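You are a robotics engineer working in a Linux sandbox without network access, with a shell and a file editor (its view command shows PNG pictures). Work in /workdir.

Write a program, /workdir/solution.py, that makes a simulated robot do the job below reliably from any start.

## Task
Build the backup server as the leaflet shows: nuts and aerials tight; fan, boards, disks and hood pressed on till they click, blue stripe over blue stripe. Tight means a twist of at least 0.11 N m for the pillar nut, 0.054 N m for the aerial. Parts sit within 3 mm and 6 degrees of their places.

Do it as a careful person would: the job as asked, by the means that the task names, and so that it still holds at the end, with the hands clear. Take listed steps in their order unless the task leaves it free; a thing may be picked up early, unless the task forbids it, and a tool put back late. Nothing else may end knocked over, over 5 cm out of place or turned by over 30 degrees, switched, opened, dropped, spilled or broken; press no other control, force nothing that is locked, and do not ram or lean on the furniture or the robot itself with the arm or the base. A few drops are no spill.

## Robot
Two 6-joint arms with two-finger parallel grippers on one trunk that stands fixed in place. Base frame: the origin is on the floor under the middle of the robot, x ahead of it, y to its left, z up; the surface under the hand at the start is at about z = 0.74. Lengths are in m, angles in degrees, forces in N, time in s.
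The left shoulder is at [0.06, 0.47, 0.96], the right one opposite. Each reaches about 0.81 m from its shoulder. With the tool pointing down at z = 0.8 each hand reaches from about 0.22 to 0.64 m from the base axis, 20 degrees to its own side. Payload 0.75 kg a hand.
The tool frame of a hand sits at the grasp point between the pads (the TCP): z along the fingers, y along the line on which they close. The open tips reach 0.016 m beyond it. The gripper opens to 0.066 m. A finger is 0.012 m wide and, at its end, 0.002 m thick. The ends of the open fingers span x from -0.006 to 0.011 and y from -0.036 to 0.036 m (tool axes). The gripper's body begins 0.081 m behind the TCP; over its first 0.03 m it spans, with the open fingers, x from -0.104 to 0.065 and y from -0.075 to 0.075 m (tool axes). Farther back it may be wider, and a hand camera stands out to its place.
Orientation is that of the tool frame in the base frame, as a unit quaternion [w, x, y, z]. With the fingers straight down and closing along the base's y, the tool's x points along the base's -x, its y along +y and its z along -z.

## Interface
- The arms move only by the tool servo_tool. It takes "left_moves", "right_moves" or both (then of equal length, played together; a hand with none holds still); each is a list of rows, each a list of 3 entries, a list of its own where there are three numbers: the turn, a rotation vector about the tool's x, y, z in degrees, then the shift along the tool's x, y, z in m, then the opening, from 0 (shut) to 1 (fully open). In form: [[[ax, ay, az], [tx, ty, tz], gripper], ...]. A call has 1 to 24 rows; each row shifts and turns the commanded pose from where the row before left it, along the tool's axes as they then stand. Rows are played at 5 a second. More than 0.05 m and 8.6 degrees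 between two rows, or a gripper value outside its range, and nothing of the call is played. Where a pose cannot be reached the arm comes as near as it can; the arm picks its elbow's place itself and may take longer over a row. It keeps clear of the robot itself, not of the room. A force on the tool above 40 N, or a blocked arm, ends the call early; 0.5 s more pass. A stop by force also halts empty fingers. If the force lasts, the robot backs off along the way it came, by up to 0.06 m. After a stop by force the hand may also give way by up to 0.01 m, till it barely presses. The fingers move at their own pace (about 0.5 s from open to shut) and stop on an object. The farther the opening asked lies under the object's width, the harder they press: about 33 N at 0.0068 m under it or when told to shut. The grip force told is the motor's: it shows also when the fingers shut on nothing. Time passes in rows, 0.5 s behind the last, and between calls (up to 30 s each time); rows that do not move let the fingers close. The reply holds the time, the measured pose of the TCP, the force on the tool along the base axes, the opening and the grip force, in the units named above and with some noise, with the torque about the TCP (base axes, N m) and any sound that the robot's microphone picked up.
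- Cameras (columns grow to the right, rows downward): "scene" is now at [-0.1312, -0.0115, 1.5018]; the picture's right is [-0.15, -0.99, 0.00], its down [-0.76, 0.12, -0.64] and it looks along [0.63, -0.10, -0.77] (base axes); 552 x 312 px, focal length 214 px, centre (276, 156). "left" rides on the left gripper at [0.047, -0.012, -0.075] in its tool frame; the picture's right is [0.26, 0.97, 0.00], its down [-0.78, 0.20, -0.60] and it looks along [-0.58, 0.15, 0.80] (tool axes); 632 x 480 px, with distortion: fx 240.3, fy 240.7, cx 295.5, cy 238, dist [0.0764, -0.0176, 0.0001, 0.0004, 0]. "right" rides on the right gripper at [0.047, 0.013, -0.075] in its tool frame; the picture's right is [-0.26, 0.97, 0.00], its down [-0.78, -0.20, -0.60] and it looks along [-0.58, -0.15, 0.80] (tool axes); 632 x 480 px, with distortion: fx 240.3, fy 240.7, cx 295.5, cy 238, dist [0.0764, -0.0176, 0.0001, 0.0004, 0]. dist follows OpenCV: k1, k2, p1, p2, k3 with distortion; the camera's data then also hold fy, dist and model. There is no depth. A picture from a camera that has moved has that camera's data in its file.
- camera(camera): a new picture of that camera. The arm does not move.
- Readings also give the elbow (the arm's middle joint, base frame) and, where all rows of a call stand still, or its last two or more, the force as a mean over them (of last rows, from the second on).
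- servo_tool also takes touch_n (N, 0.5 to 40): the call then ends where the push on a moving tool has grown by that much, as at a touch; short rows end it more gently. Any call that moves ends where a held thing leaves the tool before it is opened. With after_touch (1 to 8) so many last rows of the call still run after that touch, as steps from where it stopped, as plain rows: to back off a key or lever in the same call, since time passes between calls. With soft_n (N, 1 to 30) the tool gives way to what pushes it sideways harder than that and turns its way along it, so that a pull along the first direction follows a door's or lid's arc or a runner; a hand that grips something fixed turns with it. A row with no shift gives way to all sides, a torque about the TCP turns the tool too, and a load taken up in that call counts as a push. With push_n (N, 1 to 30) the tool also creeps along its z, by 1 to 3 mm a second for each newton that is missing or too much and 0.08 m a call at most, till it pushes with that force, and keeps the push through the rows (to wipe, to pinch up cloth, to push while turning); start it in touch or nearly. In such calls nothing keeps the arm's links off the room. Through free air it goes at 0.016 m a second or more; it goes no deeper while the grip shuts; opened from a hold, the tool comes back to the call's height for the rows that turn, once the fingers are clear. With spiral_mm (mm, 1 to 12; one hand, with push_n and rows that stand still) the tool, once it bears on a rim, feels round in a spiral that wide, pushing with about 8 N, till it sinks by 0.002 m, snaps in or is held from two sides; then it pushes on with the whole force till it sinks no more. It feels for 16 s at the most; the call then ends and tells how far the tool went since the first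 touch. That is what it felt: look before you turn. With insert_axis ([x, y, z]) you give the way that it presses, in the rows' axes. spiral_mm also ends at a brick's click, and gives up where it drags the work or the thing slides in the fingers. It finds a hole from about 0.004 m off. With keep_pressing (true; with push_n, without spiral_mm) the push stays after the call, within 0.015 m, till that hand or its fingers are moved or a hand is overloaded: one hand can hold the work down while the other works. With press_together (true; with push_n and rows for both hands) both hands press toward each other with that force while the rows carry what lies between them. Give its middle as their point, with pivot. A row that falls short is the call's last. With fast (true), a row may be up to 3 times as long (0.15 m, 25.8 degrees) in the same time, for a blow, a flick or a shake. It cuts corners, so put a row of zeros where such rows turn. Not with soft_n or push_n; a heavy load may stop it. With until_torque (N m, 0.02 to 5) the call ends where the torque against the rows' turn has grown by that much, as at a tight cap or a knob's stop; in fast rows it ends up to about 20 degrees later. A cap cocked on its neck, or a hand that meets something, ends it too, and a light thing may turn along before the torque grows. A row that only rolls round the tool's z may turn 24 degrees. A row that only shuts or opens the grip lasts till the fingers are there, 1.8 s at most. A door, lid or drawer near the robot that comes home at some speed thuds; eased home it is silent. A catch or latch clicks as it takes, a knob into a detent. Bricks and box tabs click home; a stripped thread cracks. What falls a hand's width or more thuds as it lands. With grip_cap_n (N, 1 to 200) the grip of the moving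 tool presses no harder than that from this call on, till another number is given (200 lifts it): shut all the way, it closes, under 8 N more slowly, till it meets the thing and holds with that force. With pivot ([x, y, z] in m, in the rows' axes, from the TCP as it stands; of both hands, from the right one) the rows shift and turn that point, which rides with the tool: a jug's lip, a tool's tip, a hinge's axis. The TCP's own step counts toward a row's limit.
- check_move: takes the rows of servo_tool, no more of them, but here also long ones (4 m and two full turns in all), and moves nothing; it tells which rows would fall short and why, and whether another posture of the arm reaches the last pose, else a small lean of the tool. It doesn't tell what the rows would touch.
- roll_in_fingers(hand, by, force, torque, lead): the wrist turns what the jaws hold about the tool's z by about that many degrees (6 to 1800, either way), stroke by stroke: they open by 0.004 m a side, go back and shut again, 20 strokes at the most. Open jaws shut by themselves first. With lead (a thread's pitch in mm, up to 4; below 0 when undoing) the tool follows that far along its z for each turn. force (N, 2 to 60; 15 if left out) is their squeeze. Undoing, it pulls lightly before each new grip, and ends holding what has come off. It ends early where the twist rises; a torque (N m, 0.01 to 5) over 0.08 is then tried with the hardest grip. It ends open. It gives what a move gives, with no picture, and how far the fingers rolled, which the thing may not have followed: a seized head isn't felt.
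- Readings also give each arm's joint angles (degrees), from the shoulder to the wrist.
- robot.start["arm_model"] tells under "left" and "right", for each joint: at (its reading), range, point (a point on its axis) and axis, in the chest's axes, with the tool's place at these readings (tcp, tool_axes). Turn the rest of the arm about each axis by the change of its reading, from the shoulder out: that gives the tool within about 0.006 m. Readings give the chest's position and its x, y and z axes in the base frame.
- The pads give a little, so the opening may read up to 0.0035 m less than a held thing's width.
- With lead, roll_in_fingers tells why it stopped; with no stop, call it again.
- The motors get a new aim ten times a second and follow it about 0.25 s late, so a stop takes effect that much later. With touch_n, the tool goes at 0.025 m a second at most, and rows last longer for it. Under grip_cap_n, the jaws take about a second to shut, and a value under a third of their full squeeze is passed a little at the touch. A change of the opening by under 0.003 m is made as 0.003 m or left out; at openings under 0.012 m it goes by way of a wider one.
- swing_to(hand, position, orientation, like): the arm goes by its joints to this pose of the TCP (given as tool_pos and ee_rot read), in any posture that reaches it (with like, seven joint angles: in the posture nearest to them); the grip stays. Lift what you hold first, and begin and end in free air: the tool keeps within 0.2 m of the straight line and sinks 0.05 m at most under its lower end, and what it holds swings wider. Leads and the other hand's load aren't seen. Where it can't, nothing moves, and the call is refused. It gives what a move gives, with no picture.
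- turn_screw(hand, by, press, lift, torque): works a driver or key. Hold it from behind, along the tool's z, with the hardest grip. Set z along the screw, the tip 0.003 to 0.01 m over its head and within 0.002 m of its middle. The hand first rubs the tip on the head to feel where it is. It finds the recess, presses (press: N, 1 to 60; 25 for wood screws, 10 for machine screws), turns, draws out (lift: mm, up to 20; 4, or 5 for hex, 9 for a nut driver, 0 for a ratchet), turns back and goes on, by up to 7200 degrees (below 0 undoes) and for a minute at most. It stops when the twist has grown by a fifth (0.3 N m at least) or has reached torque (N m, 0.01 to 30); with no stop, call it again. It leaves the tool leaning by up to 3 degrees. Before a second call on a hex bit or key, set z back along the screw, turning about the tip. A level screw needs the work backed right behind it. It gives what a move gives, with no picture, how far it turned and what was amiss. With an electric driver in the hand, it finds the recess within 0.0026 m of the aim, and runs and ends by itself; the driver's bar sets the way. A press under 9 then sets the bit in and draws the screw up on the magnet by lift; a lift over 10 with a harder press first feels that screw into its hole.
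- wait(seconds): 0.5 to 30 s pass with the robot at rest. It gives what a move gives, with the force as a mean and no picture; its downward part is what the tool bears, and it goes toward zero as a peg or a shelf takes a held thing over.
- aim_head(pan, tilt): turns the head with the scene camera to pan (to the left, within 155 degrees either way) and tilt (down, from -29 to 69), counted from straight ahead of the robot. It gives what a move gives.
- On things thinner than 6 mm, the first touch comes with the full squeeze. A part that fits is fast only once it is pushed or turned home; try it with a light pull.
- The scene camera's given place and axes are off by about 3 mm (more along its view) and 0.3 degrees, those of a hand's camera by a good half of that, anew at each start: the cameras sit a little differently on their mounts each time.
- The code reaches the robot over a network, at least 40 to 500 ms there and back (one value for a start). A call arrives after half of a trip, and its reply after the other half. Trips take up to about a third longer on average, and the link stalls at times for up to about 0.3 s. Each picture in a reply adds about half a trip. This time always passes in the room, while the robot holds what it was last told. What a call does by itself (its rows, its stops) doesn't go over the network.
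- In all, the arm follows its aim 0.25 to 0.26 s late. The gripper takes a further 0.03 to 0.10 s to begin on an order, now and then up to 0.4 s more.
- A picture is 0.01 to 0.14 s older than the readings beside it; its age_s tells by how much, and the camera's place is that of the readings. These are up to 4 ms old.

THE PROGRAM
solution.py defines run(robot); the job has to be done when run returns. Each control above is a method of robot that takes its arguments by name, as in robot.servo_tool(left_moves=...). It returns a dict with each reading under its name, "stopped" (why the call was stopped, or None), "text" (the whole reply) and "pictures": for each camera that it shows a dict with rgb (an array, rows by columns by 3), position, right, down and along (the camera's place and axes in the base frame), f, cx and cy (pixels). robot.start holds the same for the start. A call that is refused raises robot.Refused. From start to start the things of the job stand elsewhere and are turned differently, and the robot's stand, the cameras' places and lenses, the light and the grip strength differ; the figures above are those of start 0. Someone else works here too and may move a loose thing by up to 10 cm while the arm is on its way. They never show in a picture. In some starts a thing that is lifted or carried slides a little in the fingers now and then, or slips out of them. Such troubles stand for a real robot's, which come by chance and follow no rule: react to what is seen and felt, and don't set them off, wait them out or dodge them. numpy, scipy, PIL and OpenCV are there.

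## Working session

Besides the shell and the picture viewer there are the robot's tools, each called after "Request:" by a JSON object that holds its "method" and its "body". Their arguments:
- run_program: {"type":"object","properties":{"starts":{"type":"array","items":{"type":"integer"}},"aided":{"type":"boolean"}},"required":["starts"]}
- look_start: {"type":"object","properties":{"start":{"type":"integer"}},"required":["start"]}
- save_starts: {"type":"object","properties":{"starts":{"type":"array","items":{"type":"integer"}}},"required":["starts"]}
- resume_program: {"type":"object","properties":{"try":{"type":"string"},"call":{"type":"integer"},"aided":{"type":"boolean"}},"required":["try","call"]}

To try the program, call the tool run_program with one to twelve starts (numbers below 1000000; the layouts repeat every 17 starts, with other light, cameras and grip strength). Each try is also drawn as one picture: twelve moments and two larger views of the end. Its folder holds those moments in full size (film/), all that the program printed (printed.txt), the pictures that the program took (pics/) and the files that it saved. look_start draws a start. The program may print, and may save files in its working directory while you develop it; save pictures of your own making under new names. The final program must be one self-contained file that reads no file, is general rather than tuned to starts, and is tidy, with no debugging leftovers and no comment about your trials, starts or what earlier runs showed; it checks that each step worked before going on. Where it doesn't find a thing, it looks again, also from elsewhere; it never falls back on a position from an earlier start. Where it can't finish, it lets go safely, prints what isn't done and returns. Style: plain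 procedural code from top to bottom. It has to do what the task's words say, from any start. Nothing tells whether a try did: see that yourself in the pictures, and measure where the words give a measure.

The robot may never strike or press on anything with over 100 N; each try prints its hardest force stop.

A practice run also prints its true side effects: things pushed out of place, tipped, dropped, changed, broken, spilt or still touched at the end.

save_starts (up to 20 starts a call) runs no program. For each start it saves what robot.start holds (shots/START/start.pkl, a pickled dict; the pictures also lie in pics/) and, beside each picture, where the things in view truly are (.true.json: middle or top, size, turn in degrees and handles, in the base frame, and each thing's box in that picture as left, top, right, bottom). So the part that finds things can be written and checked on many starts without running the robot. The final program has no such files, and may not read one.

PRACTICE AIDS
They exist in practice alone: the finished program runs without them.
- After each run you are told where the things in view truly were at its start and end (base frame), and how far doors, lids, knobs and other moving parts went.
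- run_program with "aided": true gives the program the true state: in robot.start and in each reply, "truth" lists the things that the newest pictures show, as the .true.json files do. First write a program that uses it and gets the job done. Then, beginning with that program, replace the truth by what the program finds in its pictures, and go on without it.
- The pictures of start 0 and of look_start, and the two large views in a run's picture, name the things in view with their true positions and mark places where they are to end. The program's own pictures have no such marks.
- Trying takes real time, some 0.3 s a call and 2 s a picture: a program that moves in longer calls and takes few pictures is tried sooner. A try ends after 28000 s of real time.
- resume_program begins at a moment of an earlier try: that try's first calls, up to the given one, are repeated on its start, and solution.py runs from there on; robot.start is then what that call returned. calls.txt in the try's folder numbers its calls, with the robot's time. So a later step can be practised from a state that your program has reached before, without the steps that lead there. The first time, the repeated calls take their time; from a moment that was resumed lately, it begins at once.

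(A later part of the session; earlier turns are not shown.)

```bash
cd /workdir; cat src/25_parts.py src/30_vision.py
```

```text
# ---------------------------------------------------------------- the parts, in mm, from the middle of their underside

SIDES = (-1, 1)


def case_solids():
    solids = block(0, 0, 98.5, 73.5, 2.3, 8.7, "black") + fence(0, 0, 94.6, 69.6, 2.2, 8.7, 21.3, "black")
    solids += block(0, 0, 92.4, 67.4, 8, 12.3, "board", 0) + block(0, -73.5, 30, 0.2, 5, 8.5, "blue")
    solids += block(-33, 0, 22.15, 22.15, 12.3, 16.9, "black") + block(-33, 0, 15.15, 15.15, 16.8, 17, "gold")
    for i in SIDES:
        for j in SIDES:
            solids += block(-33 + i * 20.9, j * 16.2, 1.25, 6, 17, 19.9, "black", 0)
            solids += block(-33 + i * 16.2, j * 20.9, 6, 1.25, 17, 19.9, "black", 0)
        solids += rod(-33, i * 44, 4.3, 12.3, 21.6, "brass", 0) + rod(-33, i * 44, 1.6, 21.6, 32.6, "steel")
    solids += fence(-68.1, -55, 17.85, 4.85, 2.55, 12.3, 19.5, "blue")
    for memory, disk in ((-79, 45), (13, 77)):
        solids += fence(memory, 0, 4.8, 37.7, 2.5, 12.3, 19.5, "white") + fence(disk, 0, 7.85, 53.2, 2.5, 12.3, 29.5, "black")
    return solids


def hood_solids():
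    solids = block(0, 0, 98.5, 73.5, 0, 86, "hood") + block(0, 0, 39.15, 7.1, 86, 103.4, "grey")
    for i in SIDES:
        solids += rod(i * 75, 52, 5, 86, 88.9, "brass", 0.4) + rod(i * 75, 52, 2.7, 88.9, 94.9, "brass")
    for x in np.linspace(-81.8, -16.75, 16):
        solids += block(x, -38.5, 1.05, 20.85, 86, 86.05, "grey", 0.25)
    return solids


def sink_solids():
    solids = block(0, 0, 23.2, 23.8, 0, 22, "fins")
    for x in np.linspace(-22.3, 22.3, 13):
        solids += block(x, 0, 0.9, 23.8, 22, 22.3, "steel", 0.15)
    for j in SIDES:
        solids += block(0, j * 24.7, 23, 0.8, 22.3, 25.9, "steel") + block(0, j * 37.6, 7.65, 14, 0, 4, "steel")
        solids += rod(0, j * 44, 2.85, 4, 4.05, "grey")
    return solids


def card_holder_solids():
    solids = block(0, 0, 45, 132.5, 0, 14, "wood") + fence(0, -112.6, 20, 6.6, 4, 14, 20.6, "wood")
    for i in SIDES:
        solids += fence(i * 22.2, -49.2, 6.6, 40.15, 4, 14, 20.6, "wood") + fence(i * 22.2, 68.3, 9.5, 55.1, 4, 14, 27.3, "wood")
    return solids


def peg_holder_solids():
    return (block(0, 0, 115, 25, 0, 14, "wood") + block(-87, 0, 12, 12, 14, 22, "wood", 0)
            + [s for x in (-39.5, 5.5, 50.5, 95.5) for s in rod(x, 0, 1.7, 14, 22, "wood", 0)])


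def memory_solids():
    return block(0, 0, 0.85, 35, 0, 30, "green") + [s for y in (-25.7, -8.57, 8.57, 25.7)
                                                    for s in block(0, y, 2.1, 6.45, 7.2, 26.9, "chip")]


SHAPES = {kind: make_shape(solids) for kind, solids in {
    "case": case_solids(),
    "hood": hood_solids(),
    "heat sink": sink_solids(),
    "card holder": card_holder_solids(),
    "peg holder": peg_holder_solids(),
    "memory": memory_solids(),
    "processor": block(0, 0, 19, 19, 0.4, 1, "board") + block(0, 0, 16, 16, 1, 4.7, "lid"),
    "fan": block(0, 0, 23, 23, 0, 12, "grey") + rod(0, 0, 20.9, 12, 12.05, "red", 0.5),
    "nut": rod(0, 0, 4.5, 0.2, 22.5, "brass") + rod(0, 0, 7.4, 22.5, 33.6, "brass"),
    "wireless card": block(0, 0, 15, 0.8, 0, 32, "azure") + block(0, 0, 11.2, 1.8, 7, 28.5, "steel"),
    "disk": block(0, 0, 5, 50, 0, 70, "steel") + block(0, 0, 5.05, 40.5, 52.7, 64.1, "red", 0.5),
    "aerial": rod(0, 0, 6.8, 0, 20.5, "black") + rod(0, 0, 6.25, 20.5, 84.3, "black", taper=0.63),
}.items()}


def at(x, y, z):
    return shift(x * MM, y * MM, z * MM)


# Where the holders keep their parts, and where the leaflet puts each part: (on what, where).
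STORES = {
    "processor": ("peg holder", at(-87.3, 0, 21.2)),
    "aerial 1": ("peg holder", at(50.5, 0, 14)),
    "aerial 2": ("peg holder", at(95.5, 0, 14)),
    "wireless card": ("card holder", at(0, -112.5, 13.6)),
    "memory 1": ("card holder", at(-22.2, -49.1, 13.6)),
    "memory 2": ("card holder", at(22.2, -49.1, 13.6)),
    "disk 1": ("card holder", at(-22.2, 68.5, 13.4)),
    "disk 2": ("card holder", at(22.2, 68.5, 13.4)),
}
SEATS = {
    "processor": ("case", at(-33, 0, 17)),
    "heat sink": ("case", at(-33, 0, 22)),
    "nut 1": ("case", at(-33, -44, 26)),
    "nut 2": ("case", at(-33, 44, 26)),
    "fan": ("heat sink", at(0, 0, 22.3)),
    "wireless card": ("case", at(-68.05, -55, 12.4)),
    "memory 1": ("case", at(-79, 0, 12.4)),
    "memory 2": ("case", at(13, 0, 12.4)),
    "disk 1": ("case", at(45, 0, 12.4)),
    "disk 2": ("case", at(77, 0, 12.4)),
    "hood": ("case", at(0, 0, 8.7)),
    "aerial 1": ("hood", at(-75, 52, 88.9)),
    "aerial 2": ("hood", at(75, 52, 88.9)),
}
RODS = ("nut", "aerial")
EDGE_ON = ("wireless card", "memory", "disk", "case")
HOLDERS = ("card holder", "peg holder")
LARGE = ("case", "hood") + HOLDERS
THINGS = ("case",) + HOLDERS + tuple(SEATS)


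def kind_of(name):
    return name.rstrip(" 12")


def shape_of(name):
    return SHAPES[kind_of(name)]


# ---------------------------------------------------------------- pictures

# Shadows change brightness but not colour, so a change of colour counts for more.
COLOUR_FIRST = (1.8 * np.eye(3) - 1.1 / 3).astype(np.float32)


def make_view(picture):
    image = cv2.GaussianBlur(picture["rgb"].astype(np.float32), (0, 0), 0.6)
    axes = Rotation.from_matrix(np.array([picture["right"], picture["down"], picture["along"]]).T).as_matrix()
    return dict(rgb=picture["rgb"], image=image, told=frame(axes, picture["position"]),
                focal=np.array([picture["f"], picture.get("fy", picture["f"])]),
                centre=np.array([picture["cx"], picture["cy"]]), dist=np.array(picture.get("dist", [0.0] * 5), float),
                gain=np.percentile(image[::4, ::4].reshape(-1, 3), 88, axis=0) / LOOKS["table"][0])


def project(view, points):
    """Pixels of points that are given in the camera's frame."""
    k1, k2, p1, p2, k3 = view["dist"]
    depth = np.maximum(points[..., 2], 1e-3)
    x, y = points[..., 0] / depth, points[..., 1] / depth
    r2 = np.minimum(x * x + y * y, 3.5)
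    scale = 1 + r2 * (k1 + r2 * (k2 + r2 * k3))
    return np.stack([x * scale + 2 * p1 * x * y + p2 * (r2 + 2 * x * x),
                     y * scale + 2 * p2 * x * y + p1 * (r2 + 2 * y * y)], -1) * view["focal"] + view["centre"]


def in_picture(view, pixels, margin=3):
    rows, columns = view["image"].shape[:2]
    return ((pixels >= margin) & (pixels < np.array([columns, rows]) - 1 - margin)).all(-1)


def sample(image, pixels):
    pixels = np.clip(pixels, -1e4, 1e4).astype(np.float32)
    return cv2.remap(image, pixels[..., 0], pixels[..., 1], cv2.INTER_LINEAR, borderMode=cv2.BORDER_REPLICATE)


def cast(rays, bodies, up):
    """What rays from the camera meet first: depth, colour and how far that may stray.

    bodies: (shape, pose in the camera's frame). up: the vertical in the camera's frame.
    """
    depth = np.full(len(rays), np.inf)
    colour = np.tile(np.array(LOOKS["table"][0], float), (len(rays), 1))
    stray = np.full(len(rays), float(LOOKS["table"][2]))
    for shape, pose in bodies:
        eye = inverse(pose)[:3, 3]
        ways = rays @ pose[:3, :3]
        ways[np.abs(ways) < 1e-9] = 1e-9
        a, b = (shape["low"] - eye) / ways, (shape["high"] - eye) / ways
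        near = np.flatnonzero(np.maximum(np.minimum(a, b).max(1), 0) < np.maximum(a, b).min(1))
        if not len(near):
            continue
        normals = shape["planes"][:, :3].astype(np.float32)
        facing = ways[near].astype(np.float32) @ normals.T
        facing[np.abs(facing) < 1e-9] = 1e-9
        reach = -(normals @ eye + shape["planes"][:, 3]).astype(np.float32) / facing
        entries = np.where(facing < 0, reach, -np.inf)
        enter = np.maximum.reduceat(entries, shape["first"], axis=1)
        leave = np.minimum.reduceat(np.where(facing > 0, reach, np.inf), shape["first"], axis=1)
        enter[(enter > leave) | (enter < 0)] = np.inf
        solid, hit = enter.argmin(1), enter.min(1)
        first = hit < depth[near]
        face = (entries[first] == hit[first, None]).argmax(1)
        level = np.clip(normals[face] @ (up @ pose[:3, :3]), 0, 1)[:, None]
        looks = shape["looks"][solid[first]]
        depth[near[first]] = hit[first]
        colour[near[first]] = looks[:, :3] * level + looks[:, 3:6] * (1 - level)
        stray[near[first]] = looks[:, 6]
    return depth, colour, stray


def visible_edges(view, shape, pose, bodies, up, spacing=4.0, most=500):
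    """Edge points of a shape that the picture should show, with the change of colour across each."""
    points, steps, owner = [shape["points"]], [shape["steps"]], [shape["owner"]]
    for i, solid in enumerate(shape["solids"]):
        if solid["seen"] and solid["taper"] is not None:
            outline = rod_outline(solid, inverse(pose)[:3, 3])
            points, steps, owner = points + [outline[0]], steps + [outline[1]], owner + [np.full(len(outline[0]), i)]
    points, steps, owner = np.vstack(points), np.vstack(steps), np.concatenate(owner)
    seen = apply(pose, points)
    pixels = project(view, seen)
    length = norm(project(view, apply(pose, points + steps)) - pixels)
    length *= in_picture(view, pixels) & (seen[:, 2] > 0.015)
    density = shape["seen"][owner]
    share = np.minimum(length / max(spacing, length @ density / (5 * most)), 1) * density
    keep = np.flatnonzero(np.diff(np.floor(np.cumsum(share)), prepend=0) > 0)
    rays = seen[keep] / seen[keep, 2:]
    clear = cast(rays, bodies, up)[0] > seen[keep, 2] - 0.4 * MM
    keep, rays = keep[clear], rays[clear]
    way = steps[keep] @ pose[:3, :3].T
    way = unit(way - rays * way[:, 2:])
    aside = np.c_[-way[:, 1], way[:, 0], np.zeros(len(way))] / view["focal"][0]
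    depth, colour, stray = (v.reshape(4, len(keep), *v.shape[1:]) for v in
                            cast(np.vstack([rays + aside * d for d in (-0.6, 0.6, -2, 2)]), bodies, up))
    sharp, wide, stray = colour[1] - colour[0], colour[3] - colour[2], np.hypot(stray[0], stray[1])
    change = (sharp + wide) / 2
    good = (norm(sharp) > 22) & (norm(change) > 22) & ((sharp * wide).sum(1) > 0.3 * norm(sharp) ** 2)
    good &= depth[:2].min(0) > seen[keep, 2] * 0.96
    good &= depth[2:].min(0) > seen[keep, 2] * 0.85
    keep = keep[good]
    return dict(points=points[keep], steps=steps[keep], owner=owner[keep], change=change[good] * view["gain"],
                signed=norm(change[good]) > 1.9 * stray[good])


def edge_pixels(view, edges, pose):
    pixels = project(view, apply(pose, edges["points"]))
    way = unit(project(view, apply(pose, edges["points"] + 0.2 * edges["steps"])) - pixels)
    return pixels, np.c_[-way[:, 1], way[:, 0]]


def edge_answer(edges, slope):
    """How well colour slopes (edge, trial, rgb) agree with the change expected at each edge; 1 is in full."""
    change, slope = edges["change"] @ COLOUR_FIRST, slope @ COLOUR_FIRST
    size = norm(change)[:, None]
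    along = np.einsum("etc,ec->et", slope, change) / size
    along = np.where(edges["signed"][:, None], along, np.abs(along))
    return np.maximum(along, 0) ** 2 / (norm(slope) + 1e-6) / (0.075 * size + 4)


def find_edges(view, edges, pose, reach):
    """Adds to `edges` the best few places across each at which the picture shows such a change."""
    pixels, normals = edge_pixels(view, edges, pose)
    offsets = np.arange(-reach - 1, reach + 1.01, 0.5)
    line = pixels[:, None] + offsets[:, None] * normals[:, None]
    way = np.c_[normals[:, 1], -normals[:, 0]][:, None]
    profile = sum(sample(view["image"], line + way * d) for d in (-1.0, 0.0, 1.0)) / 3
    answer = edge_answer(edges, profile[:, 2:] - profile[:, :-2])
    left, middle, right = answer[:, :-2], answer[:, 1:-1], answer[:, 2:]
    peaks = np.where((middle > left) & (middle >= right) & (middle > 0.25), middle, 0)
    places = offsets[2:-2] + 0.25 * (left - right) / np.minimum(left + right - 2 * middle, -1e-6)
    best = np.argsort(-peaks, axis=1)[:, :4]
    strength = np.take_along_axis(peaks, best, 1)
    edges.update(pixels=pixels, normals=normals, places=np.take_along_axis(places, best, 1),
                 strength=np.tanh(strength) * np.sqrt(strength / (strength[:, :1] + 1e-9)))


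def edge_misfit(view, edges, pose, width):
    """Each edge's distance to its likeliest match, its weight, and how a twist of the shape changes that distance."""
    seen = apply(pose, edges["points"])
    pixels = project(view, seen)
    gaps = edges["places"] - ((pixels - edges["pixels"]) * edges["normals"]).sum(1)[:, None]
    weights = edges["strength"] / (1 + (gaps / width) ** 2) ** 2
    best = weights.argmax(1)[:, None]
    slope = np.stack([((project(view, seen + axis * 1e-5) - pixels) * edges["normals"]).sum(1) / 1e-5
                      for axis in pose[:3, :3].T], 1)
    return (np.take_along_axis(gaps, best, 1)[:, 0], np.take_along_axis(weights, best, 1)[:, 0],
            np.c_[slope, np.cross(edges["points"], slope)])


def slopes(view):
    """Colour slopes along the columns and the rows, smoothed for a coarse search."""
    if "slopes" not in view:
        smooth = cv2.GaussianBlur(view["image"], (0, 0), 0.9)
        view["slopes"] = [cv2.Sobel(smooth, cv2.CV_32F, dx, 1 - dx, scale=0.18) for dx in (1, 0)]
    return view["slopes"]


def score_poses(view, edges, poses, most=130):
    """For each pose of the shape, the share of its edges that the picture bears out."""
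    edges = {key: value[::max(1, len(value) // most)] for key, value in edges.items()}
    scores = []
    for batch in np.array_split(np.asarray(poses, np.float32), len(poses) // 1500 + 1):
        seen = np.einsum("tij,ej->eti", batch[:, :3, :3], edges["points"], optimize=True) + batch[:, :3, 3]
        pixels = project(view, seen)
        way = np.einsum("tij,ej->eti", batch[:, :3, :3], edges["steps"], optimize=True)
        way = unit(way[..., :2] - seen[..., :2] * way[..., 2:] / seen[..., 2:])
        across, down = (sample(slope, pixels) for slope in slopes(view))
        answer = edge_answer(edges, down * way[..., :1] - across * way[..., 1:])
        scores.append((np.tanh(answer) * in_picture(view, pixels)).mean(0))
    return np.concatenate(scores)


def moved_poses(pose, twists):
    steps = np.tile(np.eye(4), (len(twists), 1, 1))
    steps[:, :3, :3] = Rotation.from_rotvec(twists[:, 3:]).as_matrix()
    steps[:, :3, 3] = twists[:, :3]
    return pose @ steps


def likely_twists(view, edges, pose, doubt, count=4):
    """Tries a grid over the three ways in which the doubt moves the edges most, and gives the best few twists."""
    values, vectors = np.linalg.eigh(doubt)
    root = vectors * np.sqrt(np.maximum(values, 0))
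    pixels, normals = edge_pixels(view, edges, pose)
    effect = np.stack([((project(view, apply(pose @ from_twist(way * 0.01), edges["points"])) - pixels) * normals).sum(1)
                       for way in root.T], 1) * 100
    sizes, ways = np.linalg.svd(effect / np.sqrt(len(effect)), full_matrices=False)[1:]
    pitch = max(1.3, (np.prod(np.maximum(6 * sizes[:3], 1.3)) / 9000) ** (1 / 3))
    axes = [np.arange(-int(3 * size / pitch), int(3 * size / pitch) + 1) * pitch for size in sizes[:3]]
    grid = np.stack(np.meshgrid(*axes), -1).reshape(-1, 3)
    grid = grid[norm(grid / sizes[:3]) <= 3.01]
    twists = (grid / sizes[:3]) @ ways[:3] @ root.T
    scores = score_poses(view, edges, moved_poses(pose, twists)) - 0.004 * norm(grid / sizes[:3]) ** 2
    best = []
    while len(best) < count and scores.max() > (0.8 * top if best else -1):
        i = scores.argmax()
        top = top if best else scores[i]
        best.append(twists[i])
        scores[norm(grid - grid[i]) < 2.2 * pitch] = -1
    return best


def settle_twist(view, edges, pose, twist, trust, reach):
    """Pulls the shape's edges onto the picture's. Gives the twist, what the picture says about it, and the share found."""
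    find_edges(view, edges, pose @ from_twist(twist), reach)
    worth = min(1.0, 150 / len(edges["points"])) / 0.7 ** 2
    for width in [w for w in (4, 3, 2, 1.5, 1.2, 1, 1) if w < reach]:
        gaps, weights, slope = edge_misfit(view, edges, pose @ from_twist(twist), width)
        told = slope.T @ (slope * weights[:, None]) * worth
        twist = twist + np.linalg.solve(told + trust, slope.T @ (weights * gaps) * worth - trust @ twist)
    return twist, told, weights.mean()


def fit_shape(view, shape, pose, doubt, bodies, up):
    """Finds a shape near `pose` (camera frame), with `doubt` the covariance of the twist that takes it to the truth."""
    edges = visible_edges(view, shape, pose, bodies + [(shape, pose)], up, spacing=3.0)
    if len(edges["points"]) < 12:
        return None
    trust = np.linalg.inv(doubt)
    trials = [settle_twist(view, dict(edges), pose, twist, trust, 5) for twist in likely_twists(view, edges, pose, doubt)]
    twist = max(trials, key=lambda t: t[2] - 0.003 * t[0] @ trust @ t[0])[0]
    found = pose @ from_twist(twist)
    edges = visible_edges(view, shape, found, bodies + [(shape, found)], up, spacing=3.0)
    if len(edges["points"]) < 12:
        return None
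    twist, told, share = settle_twist(view, edges, pose, twist, trust, 3)
    return dict(twist=twist, told=told, trust=trust, share=share, edges=edges, pose=pose @ from_twist(twist),
                surprise=np.sqrt(twist @ trust @ twist))
```

```bash
cd /workdir; cat src/35_world.py src/40_arms.py src/42_room.py
```

```text
# ---------------------------------------------------------------- what is known of the room

# Hands, cameras and things hang in one tree of frames. One Kalman filter holds the doubt about all of them,
# and about the offsets of the joints, by which a hand truly lies some degrees from where it is read.

MOUNTS = {"left": from_twist(np.array([0.04705, -0.01249, -0.07465, -0.54422, -0.41868, 1.26413])),
          "right": from_twist(np.array([0.04719, 0.01224, -0.07577, -0.44837, -0.58196, 1.75971]))}
STATES = [hand + part for hand in HANDS for part in ("", " joints", " camera")] + list(THINGS)
SLOT = {name: slice(6 * i, 6 * i + 6) for i, name in enumerate(STATES)}
DOUBT = np.zeros((6 * len(STATES), 6 * len(STATES)))
NODES = {}


def spread(shifts, turns):
    """The covariance of a twist, from its deviations in mm and degrees."""
    return np.diag(np.r_[np.ones(3) * shifts * MM, np.ones(3) * turns * DEG] ** 2)


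def spread_about(centre, shifts, turns):
    """The same, where the deviations are given along and about the axes of the frame `centre`."""
    return adjoint(centre) @ spread(shifts, turns) @ adjoint(centre).T


WOBBLE = spread(0.9, 0.3)
MOUNT_DOUBT = spread((1.2, 1.2, 2.3), 0.22)
OFFSETS_DOUBT = np.diag((np.array([1.2, 0.5, 0.5, 2.5, 2.0, 2.5]) * DEG) ** 2)


def note(name, parent, pose, doubt):
    """Starts afresh with a thing that lies at `pose` in its parent's frame."""
    NODES[name] = dict(parent=parent, pose=pose)
    DOUBT[SLOT[name]] = DOUBT[:, SLOT[name]] = 0
    loosen(name, doubt)


def loosen(name, doubt):
    DOUBT[SLOT[name], SLOT[name]] += doubt


def pose_of(name):
    if name is None:
        return np.eye(4)
    node = NODES[name]
    if name in HANDS:
        return tool_pose(name, node["joints"] + node["offsets"]) @ node["pose"]
    return pose_of(node["parent"]) @ node["pose"]


def between(base, name):
    return inverse(pose_of(base)) @ pose_of(name)


def sway(name):
    """How the filter's states move a frame, as a twist in that frame."""
    slope = np.zeros((6, len(DOUBT)))
    if name is None:
        return slope
    node = NODES[name]
    if name in HANDS:
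        slope[:, SLOT[name + " joints"]] = np.kron(np.eye(2), pose_of(name)[:3, :3].T) @ jacobian(name, node["joints"] + node["offsets"])
    else:
        slope = adjoint(inverse(node["pose"])) @ sway(node["parent"])
    slope[:, SLOT[name]] += np.eye(6)
    return slope


def sway_between(base, name):
    return sway(name) - adjoint(between(name, base)) @ sway(base)


def doubt_between(base, name):
    slope = sway_between(base, name)
    return slope @ DOUBT @ slope.T


def learn(base, name, told, pull):
    """Takes in a measure of one frame from another: its information matrix, and that times the twist measured."""
    slope = sway_between(base, name)
    gain = DOUBT @ slope.T @ np.linalg.inv(np.eye(6) + told @ slope @ DOUBT @ slope.T)
    change = gain @ pull
    DOUBT[:] -= gain @ told @ slope @ DOUBT
    DOUBT[:] = (DOUBT + DOUBT.T) / 2
    for key, node in NODES.items():
        node["pose"] = node["pose"] @ from_twist(change[SLOT[key]])
    for hand in HANDS:
        NODES[hand]["offsets"] += change[SLOT[hand + " joints"]]


def insist(base, name, pose, doubt):
    """Takes in that a thing lies at `pose` in the frame of `base`, give or take `doubt`."""
    told = np.linalg.inv(doubt)
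    learn(base, name, told, told @ to_twist(between(name, base) @ pose))


def attach(name, parent):
    """From now on the thing moves with this parent."""
    change = np.eye(len(DOUBT))
    change[SLOT[name]] = sway_between(parent, name)
    DOUBT[:] = change @ DOUBT @ change.T
    NODES[name].update(pose=between(parent, name), parent=parent)


def reframe(name, offset):
    """Moves a thing's frame by this offset, with its doubt."""
    change = np.eye(len(DOUBT))
    change[SLOT[name], SLOT[name]] = adjoint(inverse(offset))
    DOUBT[:] = change @ DOUBT @ change.T
    NODES[name]["pose"] = NODES[name]["pose"] @ offset


def rides_on(name, base):
    return name == base or (name in NODES and rides_on(NODES[name]["parent"], base))


def root_of(name):
    """The thing that this one rides on and that itself stands on the table or is in a hand."""
    parent = NODES[name]["parent"]
    return root_of(parent) if parent in THINGS else name


def in_place(name):
    return name in NODES and NODES[name]["parent"] == SEATS[name][0]


def held_by(hand):
    return next((name for name in THINGS if name in NODES and NODES[name]["parent"] == hand), None)


def holder_of(name):
    return next((hand for hand in HANDS if held_by(hand) == name), None)


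def other(hand):
    return HANDS[1 - HANDS.index(hand)]


def stand_at(hand, joints):
    """Notes new joint readings. The farther the hand has gone, the less its small stray is still the same."""
    node = NODES[hand]
    gone = norm(to_twist(inverse(tool_pose(hand, node["joints"])) @ tool_pose(hand, joints)) * (1, 1, 1, 0.12, 0.12, 0.12))
    kept = np.exp(-(gone / 0.2) ** 1.5)
    DOUBT[SLOT[hand]] *= kept
    DOUBT[:, SLOT[hand]] *= kept
    loosen(hand, (1 - kept ** 2) * WOBBLE)
    node.update(joints=joints, pose=from_twist(kept * to_twist(node["pose"])))


def readings_for(hand, pose):
    """The joint readings at which the hand truly has this pose (or these poses)."""
    return joints_for(hand, pose @ inverse(NODES[hand]["pose"])) - NODES[hand]["offsets"]


def note_hands():
    NODES.clear()
    for hand in HANDS:
        note(hand, None, np.eye(4), WOBBLE)
        note(hand + " camera", hand, MOUNTS[hand], MOUNT_DOUBT)
        NODES[hand].update(joints=np.zeros(6), offsets=np.zeros(6))
        DOUBT[SLOT[hand + " joints"]] = DOUBT[:, SLOT[hand + " joints"]] = 0
        loosen(hand + " joints", OFFSETS_DOUBT)


# ---------------------------------------------------------------- moving the arms

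# The joints sag under gravity and have a dead band, so each aim is set beyond its goal by both.
SAG = np.array([[0, 0, 0], [-2.5, -2.1, -0.55], [0, -2.0, -0.5], [0, 0, -2.0], [0, 0, -2.6], [0, 0, 0]]) * DEG
DEAD_BAND = np.array([0.35, 0.15, 0.37, 0.14, 0.1, 0.28]) * DEG
BAND_PER_SAG = np.array([0, 0.55, 0, 0, 0, 0])
FULL_WIDTH = 0.066
LEVERS = np.array([1, 1, 1, 0.05, 0.05, 0.05])

ARMS = {}
SESSION = {}


class Trouble(Exception):
    """A step did not go as it should."""


def lose(name):
    """Breaks off the step, so that this thing is looked for before the next try."""
    SESSION["astray"].add(name)
    raise Trouble("the " + name + " is not where it was")


def listen(reply):
    SESSION["heard"] += "".join(line for line in reply.get("text", "").splitlines() if "heard" in line)
    return reply


def take_readings(reply):
    for hand in HANDS:
        joints = np.delete(reply[hand + "_joint angles"], 2) * DEG * JOINT_SIGNS[hand]
        slope = jacobian(hand, joints)[:3] * 0.035 * DEG
        gap = reply[hand + "_tool_pos"] - tool_pose(hand, joints)[:3, 3]
        joints += slope.T @ np.linalg.solve(slope @ slope.T + (0.08 * MM) ** 2 * np.eye(3), gap) * 0.035 * DEG
        ARMS[hand].update(joints=joints, width=reply[hand + "_width"], squeeze=reply[hand + "_grasp_force"],
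                          force=np.array(reply[hand + "_wrist_force"]), torque=np.array(reply[hand + "_wrist_torque"]))
        stand_at(hand, joints)
    return listen(reply)


def sag(hand, joints):
    frames = joint_frames(hand, joints)
    elbow, wrist, tcp = frames[2][:3, 3], frames[3][:3, 3], apply(frames[5], HAND_LENGTH * Z)
    links = np.array([elbow - SHOULDERS[hand], wrist - elbow, tcp - wrist])
    axes = np.array([T[:3, :3] @ axis for T, axis in zip(frames, JOINT_AXES)])
    return (SAG * (axes @ np.cross(links, -Z).T)).sum(1)


def yielding(hand, joints, wrench):
    """How far the aims must lie beyond the joints for the tool to exert this force and torque."""
    return jacobian(hand, joints).T @ wrench / STIFFNESS


def lead(hand, joints, ways):
    """How far each aim must lie beyond its joint to move it this way (-1 or 1), or to leave it at rest (0)."""
    droop = sag(hand, joints) + yielding(hand, joints, np.r_[ARMS[hand]["load"] * Z, 0, 0, 0])
    low, high = ARMS[hand]["slack"] + droop + np.outer((-1, 1), DEAD_BAND + BAND_PER_SAG * np.abs(droop))
    return (high + low) / 2 + ways * np.maximum(high - low, 0) / 2


def check_hold(hand, stopped):
    name = held_by(hand)
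    if name and ("left the tool" in (stopped or "") or ARMS[hand]["width"] < 0.2 * ARMS[hand]["grip"]["width"]):
        ARMS[hand]["load"] = 0.0
        attach(name, None)
        if name != "case":
            del NODES[name]
        lose(name)


def play(hand, rows, aim):
    """Plays rows that end at these joint aims. Gives the reason if the hand was stopped on the way."""
    stopped = None
    while rows and not stopped:
        stopped = take_readings(SESSION["robot"].servo_tool(**{hand + "_moves": rows[:24]}))["stopped"]
        rows = rows[24:]
    ARMS[hand]["aim"] = aim
    if stopped:
        hold_still(hand)
    check_hold(hand, stopped)
    return stopped


def opening_rows(hand, width):
    """The row that brings the fingers to this width while the hand stands still."""
    if width is None:
        return []
    ARMS[hand]["opening"] = float(np.clip(width / FULL_WIDTH, 0, 1))
    return [[[0, 0, 0], [0, 0, 0], ARMS[hand]["opening"]]]


def set_width(hand, width):
    play(hand, opening_rows(hand, width) * 2, ARMS[hand]["aim"])


def send(hand, aims):
    """Leads the hand through these joint aims."""
    rows = []
    for last, aim in zip([ARMS[hand]["aim"]] + aims, aims):
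        whole = to_twist(inverse(tool_pose(hand, last)) @ tool_pose(hand, aim))
        count = 1 + int(max(norm(whole[:3]) / 0.045, norm(whole[3:]) / (8 * DEG), np.abs(aim - last).max() / (9 * DEG)))
        poses = [tool_pose(hand, joints) for joints in np.linspace(last, aim, count + 1)]
        steps = [to_twist(inverse(a) @ b) for a, b in zip(poses, poses[1:])]
        rows += [[(step[3:] / DEG).tolist(), step[:3].tolist(), ARMS[hand]["opening"]] for step in steps]
    return play(hand, rows, aims[-1])


def roll(hand, angle, width=None):
    """Turns the last joint alone to this angle, after bringing the fingers to this width."""
    aim, rows = ARMS[hand]["aim"], opening_rows(hand, width)
    count = 1 + int(abs(angle - aim[5]) / (23 * DEG))
    rows += [[[0, 0, (angle - aim[5]) / count / DEG], [0, 0, 0], ARMS[hand]["opening"]]] * count
    return play(hand, rows, np.r_[aim[:5], angle])


def ways_between(hand, start, goal):
    return np.sign(goal - start) * (np.abs(goal - start) * norm(jacobian(hand, start).T * LEVERS) > 0.2 * MM)


def aims_between(hand, start, goal, rows):
    """Aims that ease the joints from one posture to another, and rest there for a row."""
    ways = ways_between(hand, start, goal)
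    shares = (1 - np.cos(np.linspace(0.5 if rows > 3 else 1.5, np.pi, rows + 1)[1:])) / 2
    return [joints + lead(hand, joints, ways) for joints in start + np.outer(np.r_[shares, 1], goal - start)]


def glide(hand, goal, rows, push=np.zeros(6)):
    """Moves straight to these joint readings, at the end pushing with this wrench if something is in the way."""
    aims = aims_between(hand, ARMS[hand]["joints"], goal, rows)
    if push.any():
        aims[-1:] = [aims[-1] + yielding(hand, goal, push) * share for share in (0.4, 0.8, 1, 1)]
    return send(hand, aims)


def relax(hand):
    glide(hand, ARMS[hand]["joints"], 1)


def move(hand, stops, pace=0.03):
    """Moves through free air by way of these joint readings, with this many metres to a row."""
    aims = []
    for start, goal in zip([ARMS[hand]["joints"]] + stops, stops):
        way = max(norm(jacobian(hand, (start + goal) / 2)[:3] @ (goal - start)), np.abs(goal - start).max() * 0.3)
        aims += aims_between(hand, start, goal, 2 + int(way / pace))
    if send(hand, aims):
        raise Trouble("the " + hand + " hand met something")


def settle(hand, goal, tolerance=0.8 * MM):
    """Brings the joint readings to the goal in free air, and learns the dead bands as it goes."""
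    arm = ARMS[hand]
    for _ in range(4):
        start = arm["joints"]
        if norm(jacobian(hand, start) @ (goal - start) * LEVERS) < tolerance:
            return
        move(hand, [goal], 6 * MM)
        ways = ways_between(hand, start, goal)
        short = np.clip(goal - arm["joints"], -0.4 * DEG, 0.4 * DEG)
        arm["slack"] += np.where([ways < 0, ways > 0], 0.3 * short, 0)


def hold_still(hand):
    """Sets the aims anew to where they leave the arm at rest; a stop loses track of them."""
    aim = ARMS[hand]["joints"] + lead(hand, ARMS[hand]["joints"], 0)
    pose = tool_pose(hand, aim)
    x, y, z, w = Rotation.from_matrix(pose[:3, :3]).as_quat()
    like = np.insert(aim * JOINT_SIGNS[hand] / DEG, 2, 0)
    try:
        take_readings(SESSION["robot"].swing_to(hand=hand, position=pose[:3, 3].tolist(), orientation=[w, x, y, z], like=like.tolist()))
    except SESSION["robot"].Refused:
        pass
    ARMS[hand]["aim"] = aim


def wake_arms(robot):
    SESSION.update(robot=robot, heard="", astray=set(), dim=set(), taken=set())
    note_hands()
    for hand in HANDS:
        ARMS[hand] = dict(opening=1.0, load=0.0, slack=np.zeros((2, 6)))
    take_readings(robot.start)
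    for hand in HANDS:
        hold_still(hand)


# ---------------------------------------------------------------- room to move

DECK_FRONT, DECK_TOP = 0.185, 0.836
TIP = np.array([3.3, 0, 16.66]) * MM


def finger_balls():
    """Points on a finger with its pad in y = 0, each with the margin that it is to keep."""
    shares = np.array([0, 0.04, 0.09, 0.15, 0.22, 0.3, 0.4, 0.52, 0.65, 0.8, 1])[:, None]
    edges = (((8.6, 0), (25.5, 1)), ((-1.9, 0), (-24, 5)), ((8.6, 2), (21, 30)), ((-1.9, 2), (-22, 30)), ((3.3, 2), (0, 30)),
             ((3.3, 0), (0, 0)))
    balls = [np.array([*tip, 16.7, 0]) + shares * (np.array([*root, -45, 2]) - [*tip, 16.7, 0]) for tip, root in edges]
    return np.vstack(balls + [(x, y, z, 7) for x in (-22, 0, 24) for y in (8, 24) for z in (-51, -64, -77)]) * MM


def body_balls():
    """The rail of the fingers, the camera before it, the block behind it, and the wrist."""
    rail = [(x, y, -95, 16) for x in (-14, 0, 14) for y in np.linspace(-64, 64, 9)]
    camera = [(x, y, -84, 13) for x in (38, 54) for y in (-13, 13)]
    block = [(x, y, z, 16) for x in (-93, -74, -55) for y in (-15, 0, 15) for z in (-95, -114)]
    return np.array(rail + camera + block + [(0, 0, -130, 40), (0, 0, -165, 48), (0, 0, -200, 55)], float) * MM


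FINGER_BALLS, BODY_BALLS = finger_balls(), body_balls()


def hand_balls(width):
    return np.vstack([(FINGER_BALLS + (0, width / 2, 0, 0)) * (1, side, 1, 1) for side in SIDES] + [BODY_BALLS])


def balls_of(name):
    """Points all over a thing, in its own frame."""
    shape = shape_of(name)
    if "balls" not in shape:
        points = np.vstack([shape["points"]] + [solid_corners(solid) for solid in shape["solids"]])
        pitch = norm(shape["high"] - shape["low"]) / 22
        points = points[np.unique(np.round(points / pitch), axis=0, return_index=True)[1]]
        shape["balls"] = np.c_[points, np.zeros(len(points))]
    return shape["balls"]


def moved_balls(pose, balls):
    return np.c_[apply(pose, balls[:, :3]), balls[:, 3]]


def shape_gaps(shape, points, within):
    """How far points lie outside a shape; exact only where that is less than `within`."""
    gaps = np.maximum(shape["low"] - points, points - shape["high"]).max(-1)
    near = gaps < within
    gaps[near] = np.maximum.reduceat(points[near] @ shape["planes"][:, :3].T + shape["planes"][:, 3], shape["first"], axis=1).min(1)
    return gaps


def clearance(poses, balls, but=(), table=True, enough=0.03):
    """For each pose, the least gap between these balls and the room, leaving out some things and what rides on them."""
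    points = np.einsum("...ij,bj->...bi", poses[..., :3, :3], balls[:, :3]) + poses[..., None, :3, 3]
    x, z = points[..., 0], points[..., 2]
    gaps = np.minimum(np.maximum(x - DECK_FRONT, z - DECK_TOP), 0.8 * (SESSION.get("far", 1) - x) + 0.55 * (z - TABLE_Z))
    gaps = np.minimum(gaps, z - TABLE_Z) if table else gaps
    for name in THINGS:
        if name in NODES and not any(rides_on(name, other) for other in but):
            gaps = np.minimum(gaps, shape_gaps(shape_of(name), apply(inverse(pose_of(name)), points), enough + balls[:, 3]))
    return np.minimum((gaps - balls[:, 3]).min(-1), enough)


def moving_balls(hand):
    """The hand as it is now, with what it holds."""
    held = held_by(hand)
    return np.vstack([hand_balls(ARMS[hand]["width"])] + ([moved_balls(NODES[held]["pose"], balls_of(held))] if held else []))


def true_poses(hand, readings):
    return np.array([tool_pose(hand, joints + NODES[hand]["offsets"]) for joints in readings]) @ NODES[hand]["pose"]


def raised(hand, joints, height):
    """The posture in which the hand is this much higher, drawn back toward its shoulder as far as its reach demands."""
    pose = tool_pose(hand, joints)
    back = unit((SHOULDERS[hand] - pose[:3, 3]) * (1, 1, 0))
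    options = joints_for(hand, frame(p=height * Z + np.outer(np.arange(0, 0.15, 0.005), back)) @ pose)
    options[:, 5] = joints[5] + wrap(options[:, 5] - joints[5])
    return np.clip(options[np.minimum(joint_room(options), 0).argmax()], JOINT_LOW, JOINT_HIGH)


def path_clearance(hand, stops):
    readings = [joints for a, b in zip(stops, stops[1:]) for joints in np.linspace(a, b, 3 + int(np.abs(b - a).max() / (2.5 * DEG)))]
    return clearance(true_poses(hand, readings), moving_balls(hand), [hand]).min()


def travel(hand, goal):
    """Up, across and down to these joint readings, clear of all that is known."""
    start, balls = ARMS[hand]["joints"], moving_balls(hand)
    ends = true_poses(hand, [start, goal])
    lows = [(apply(pose, balls[:, :3])[:, 2] - balls[:, 3]).min() - TABLE_Z for pose in ends]
    paths = [[start, goal]] if norm(ends[0, :3, 3] - ends[1, :3, 3]) < 0.06 and np.abs(goal - start).max() < 0.5 else []
    paths += [[start] + [raised(hand, end, height - low) for end, low in zip((start, goal), lows) if low < height - 0.01] + [goal]
              for height in (0.13, 0.17, 0.21, 0.25)]
    wanted = min(0.8 * clearance(ends, balls, [hand]).min() - 1 * MM, 0.02)
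    rooms = [min(path_clearance(hand, path), wanted) for path in paths]
    if max(rooms) < min(wanted, 0):
        raise Trouble("there is no free way for the " + hand + " hand")
    move(hand, paths[int(np.argmax(rooms))][1:])


def rise(hand, height):
    move(hand, [raised(hand, ARMS[hand]["joints"], height)], 6 * MM)


def park(hand):
    goal = joints_for(hand, frame(DOWN, (0.28, SHOULDERS[hand][1], 1.04)))
    if np.abs(goal - ARMS[hand]["joints"]).max() > 8 * DEG:
        travel(hand, goal)
```

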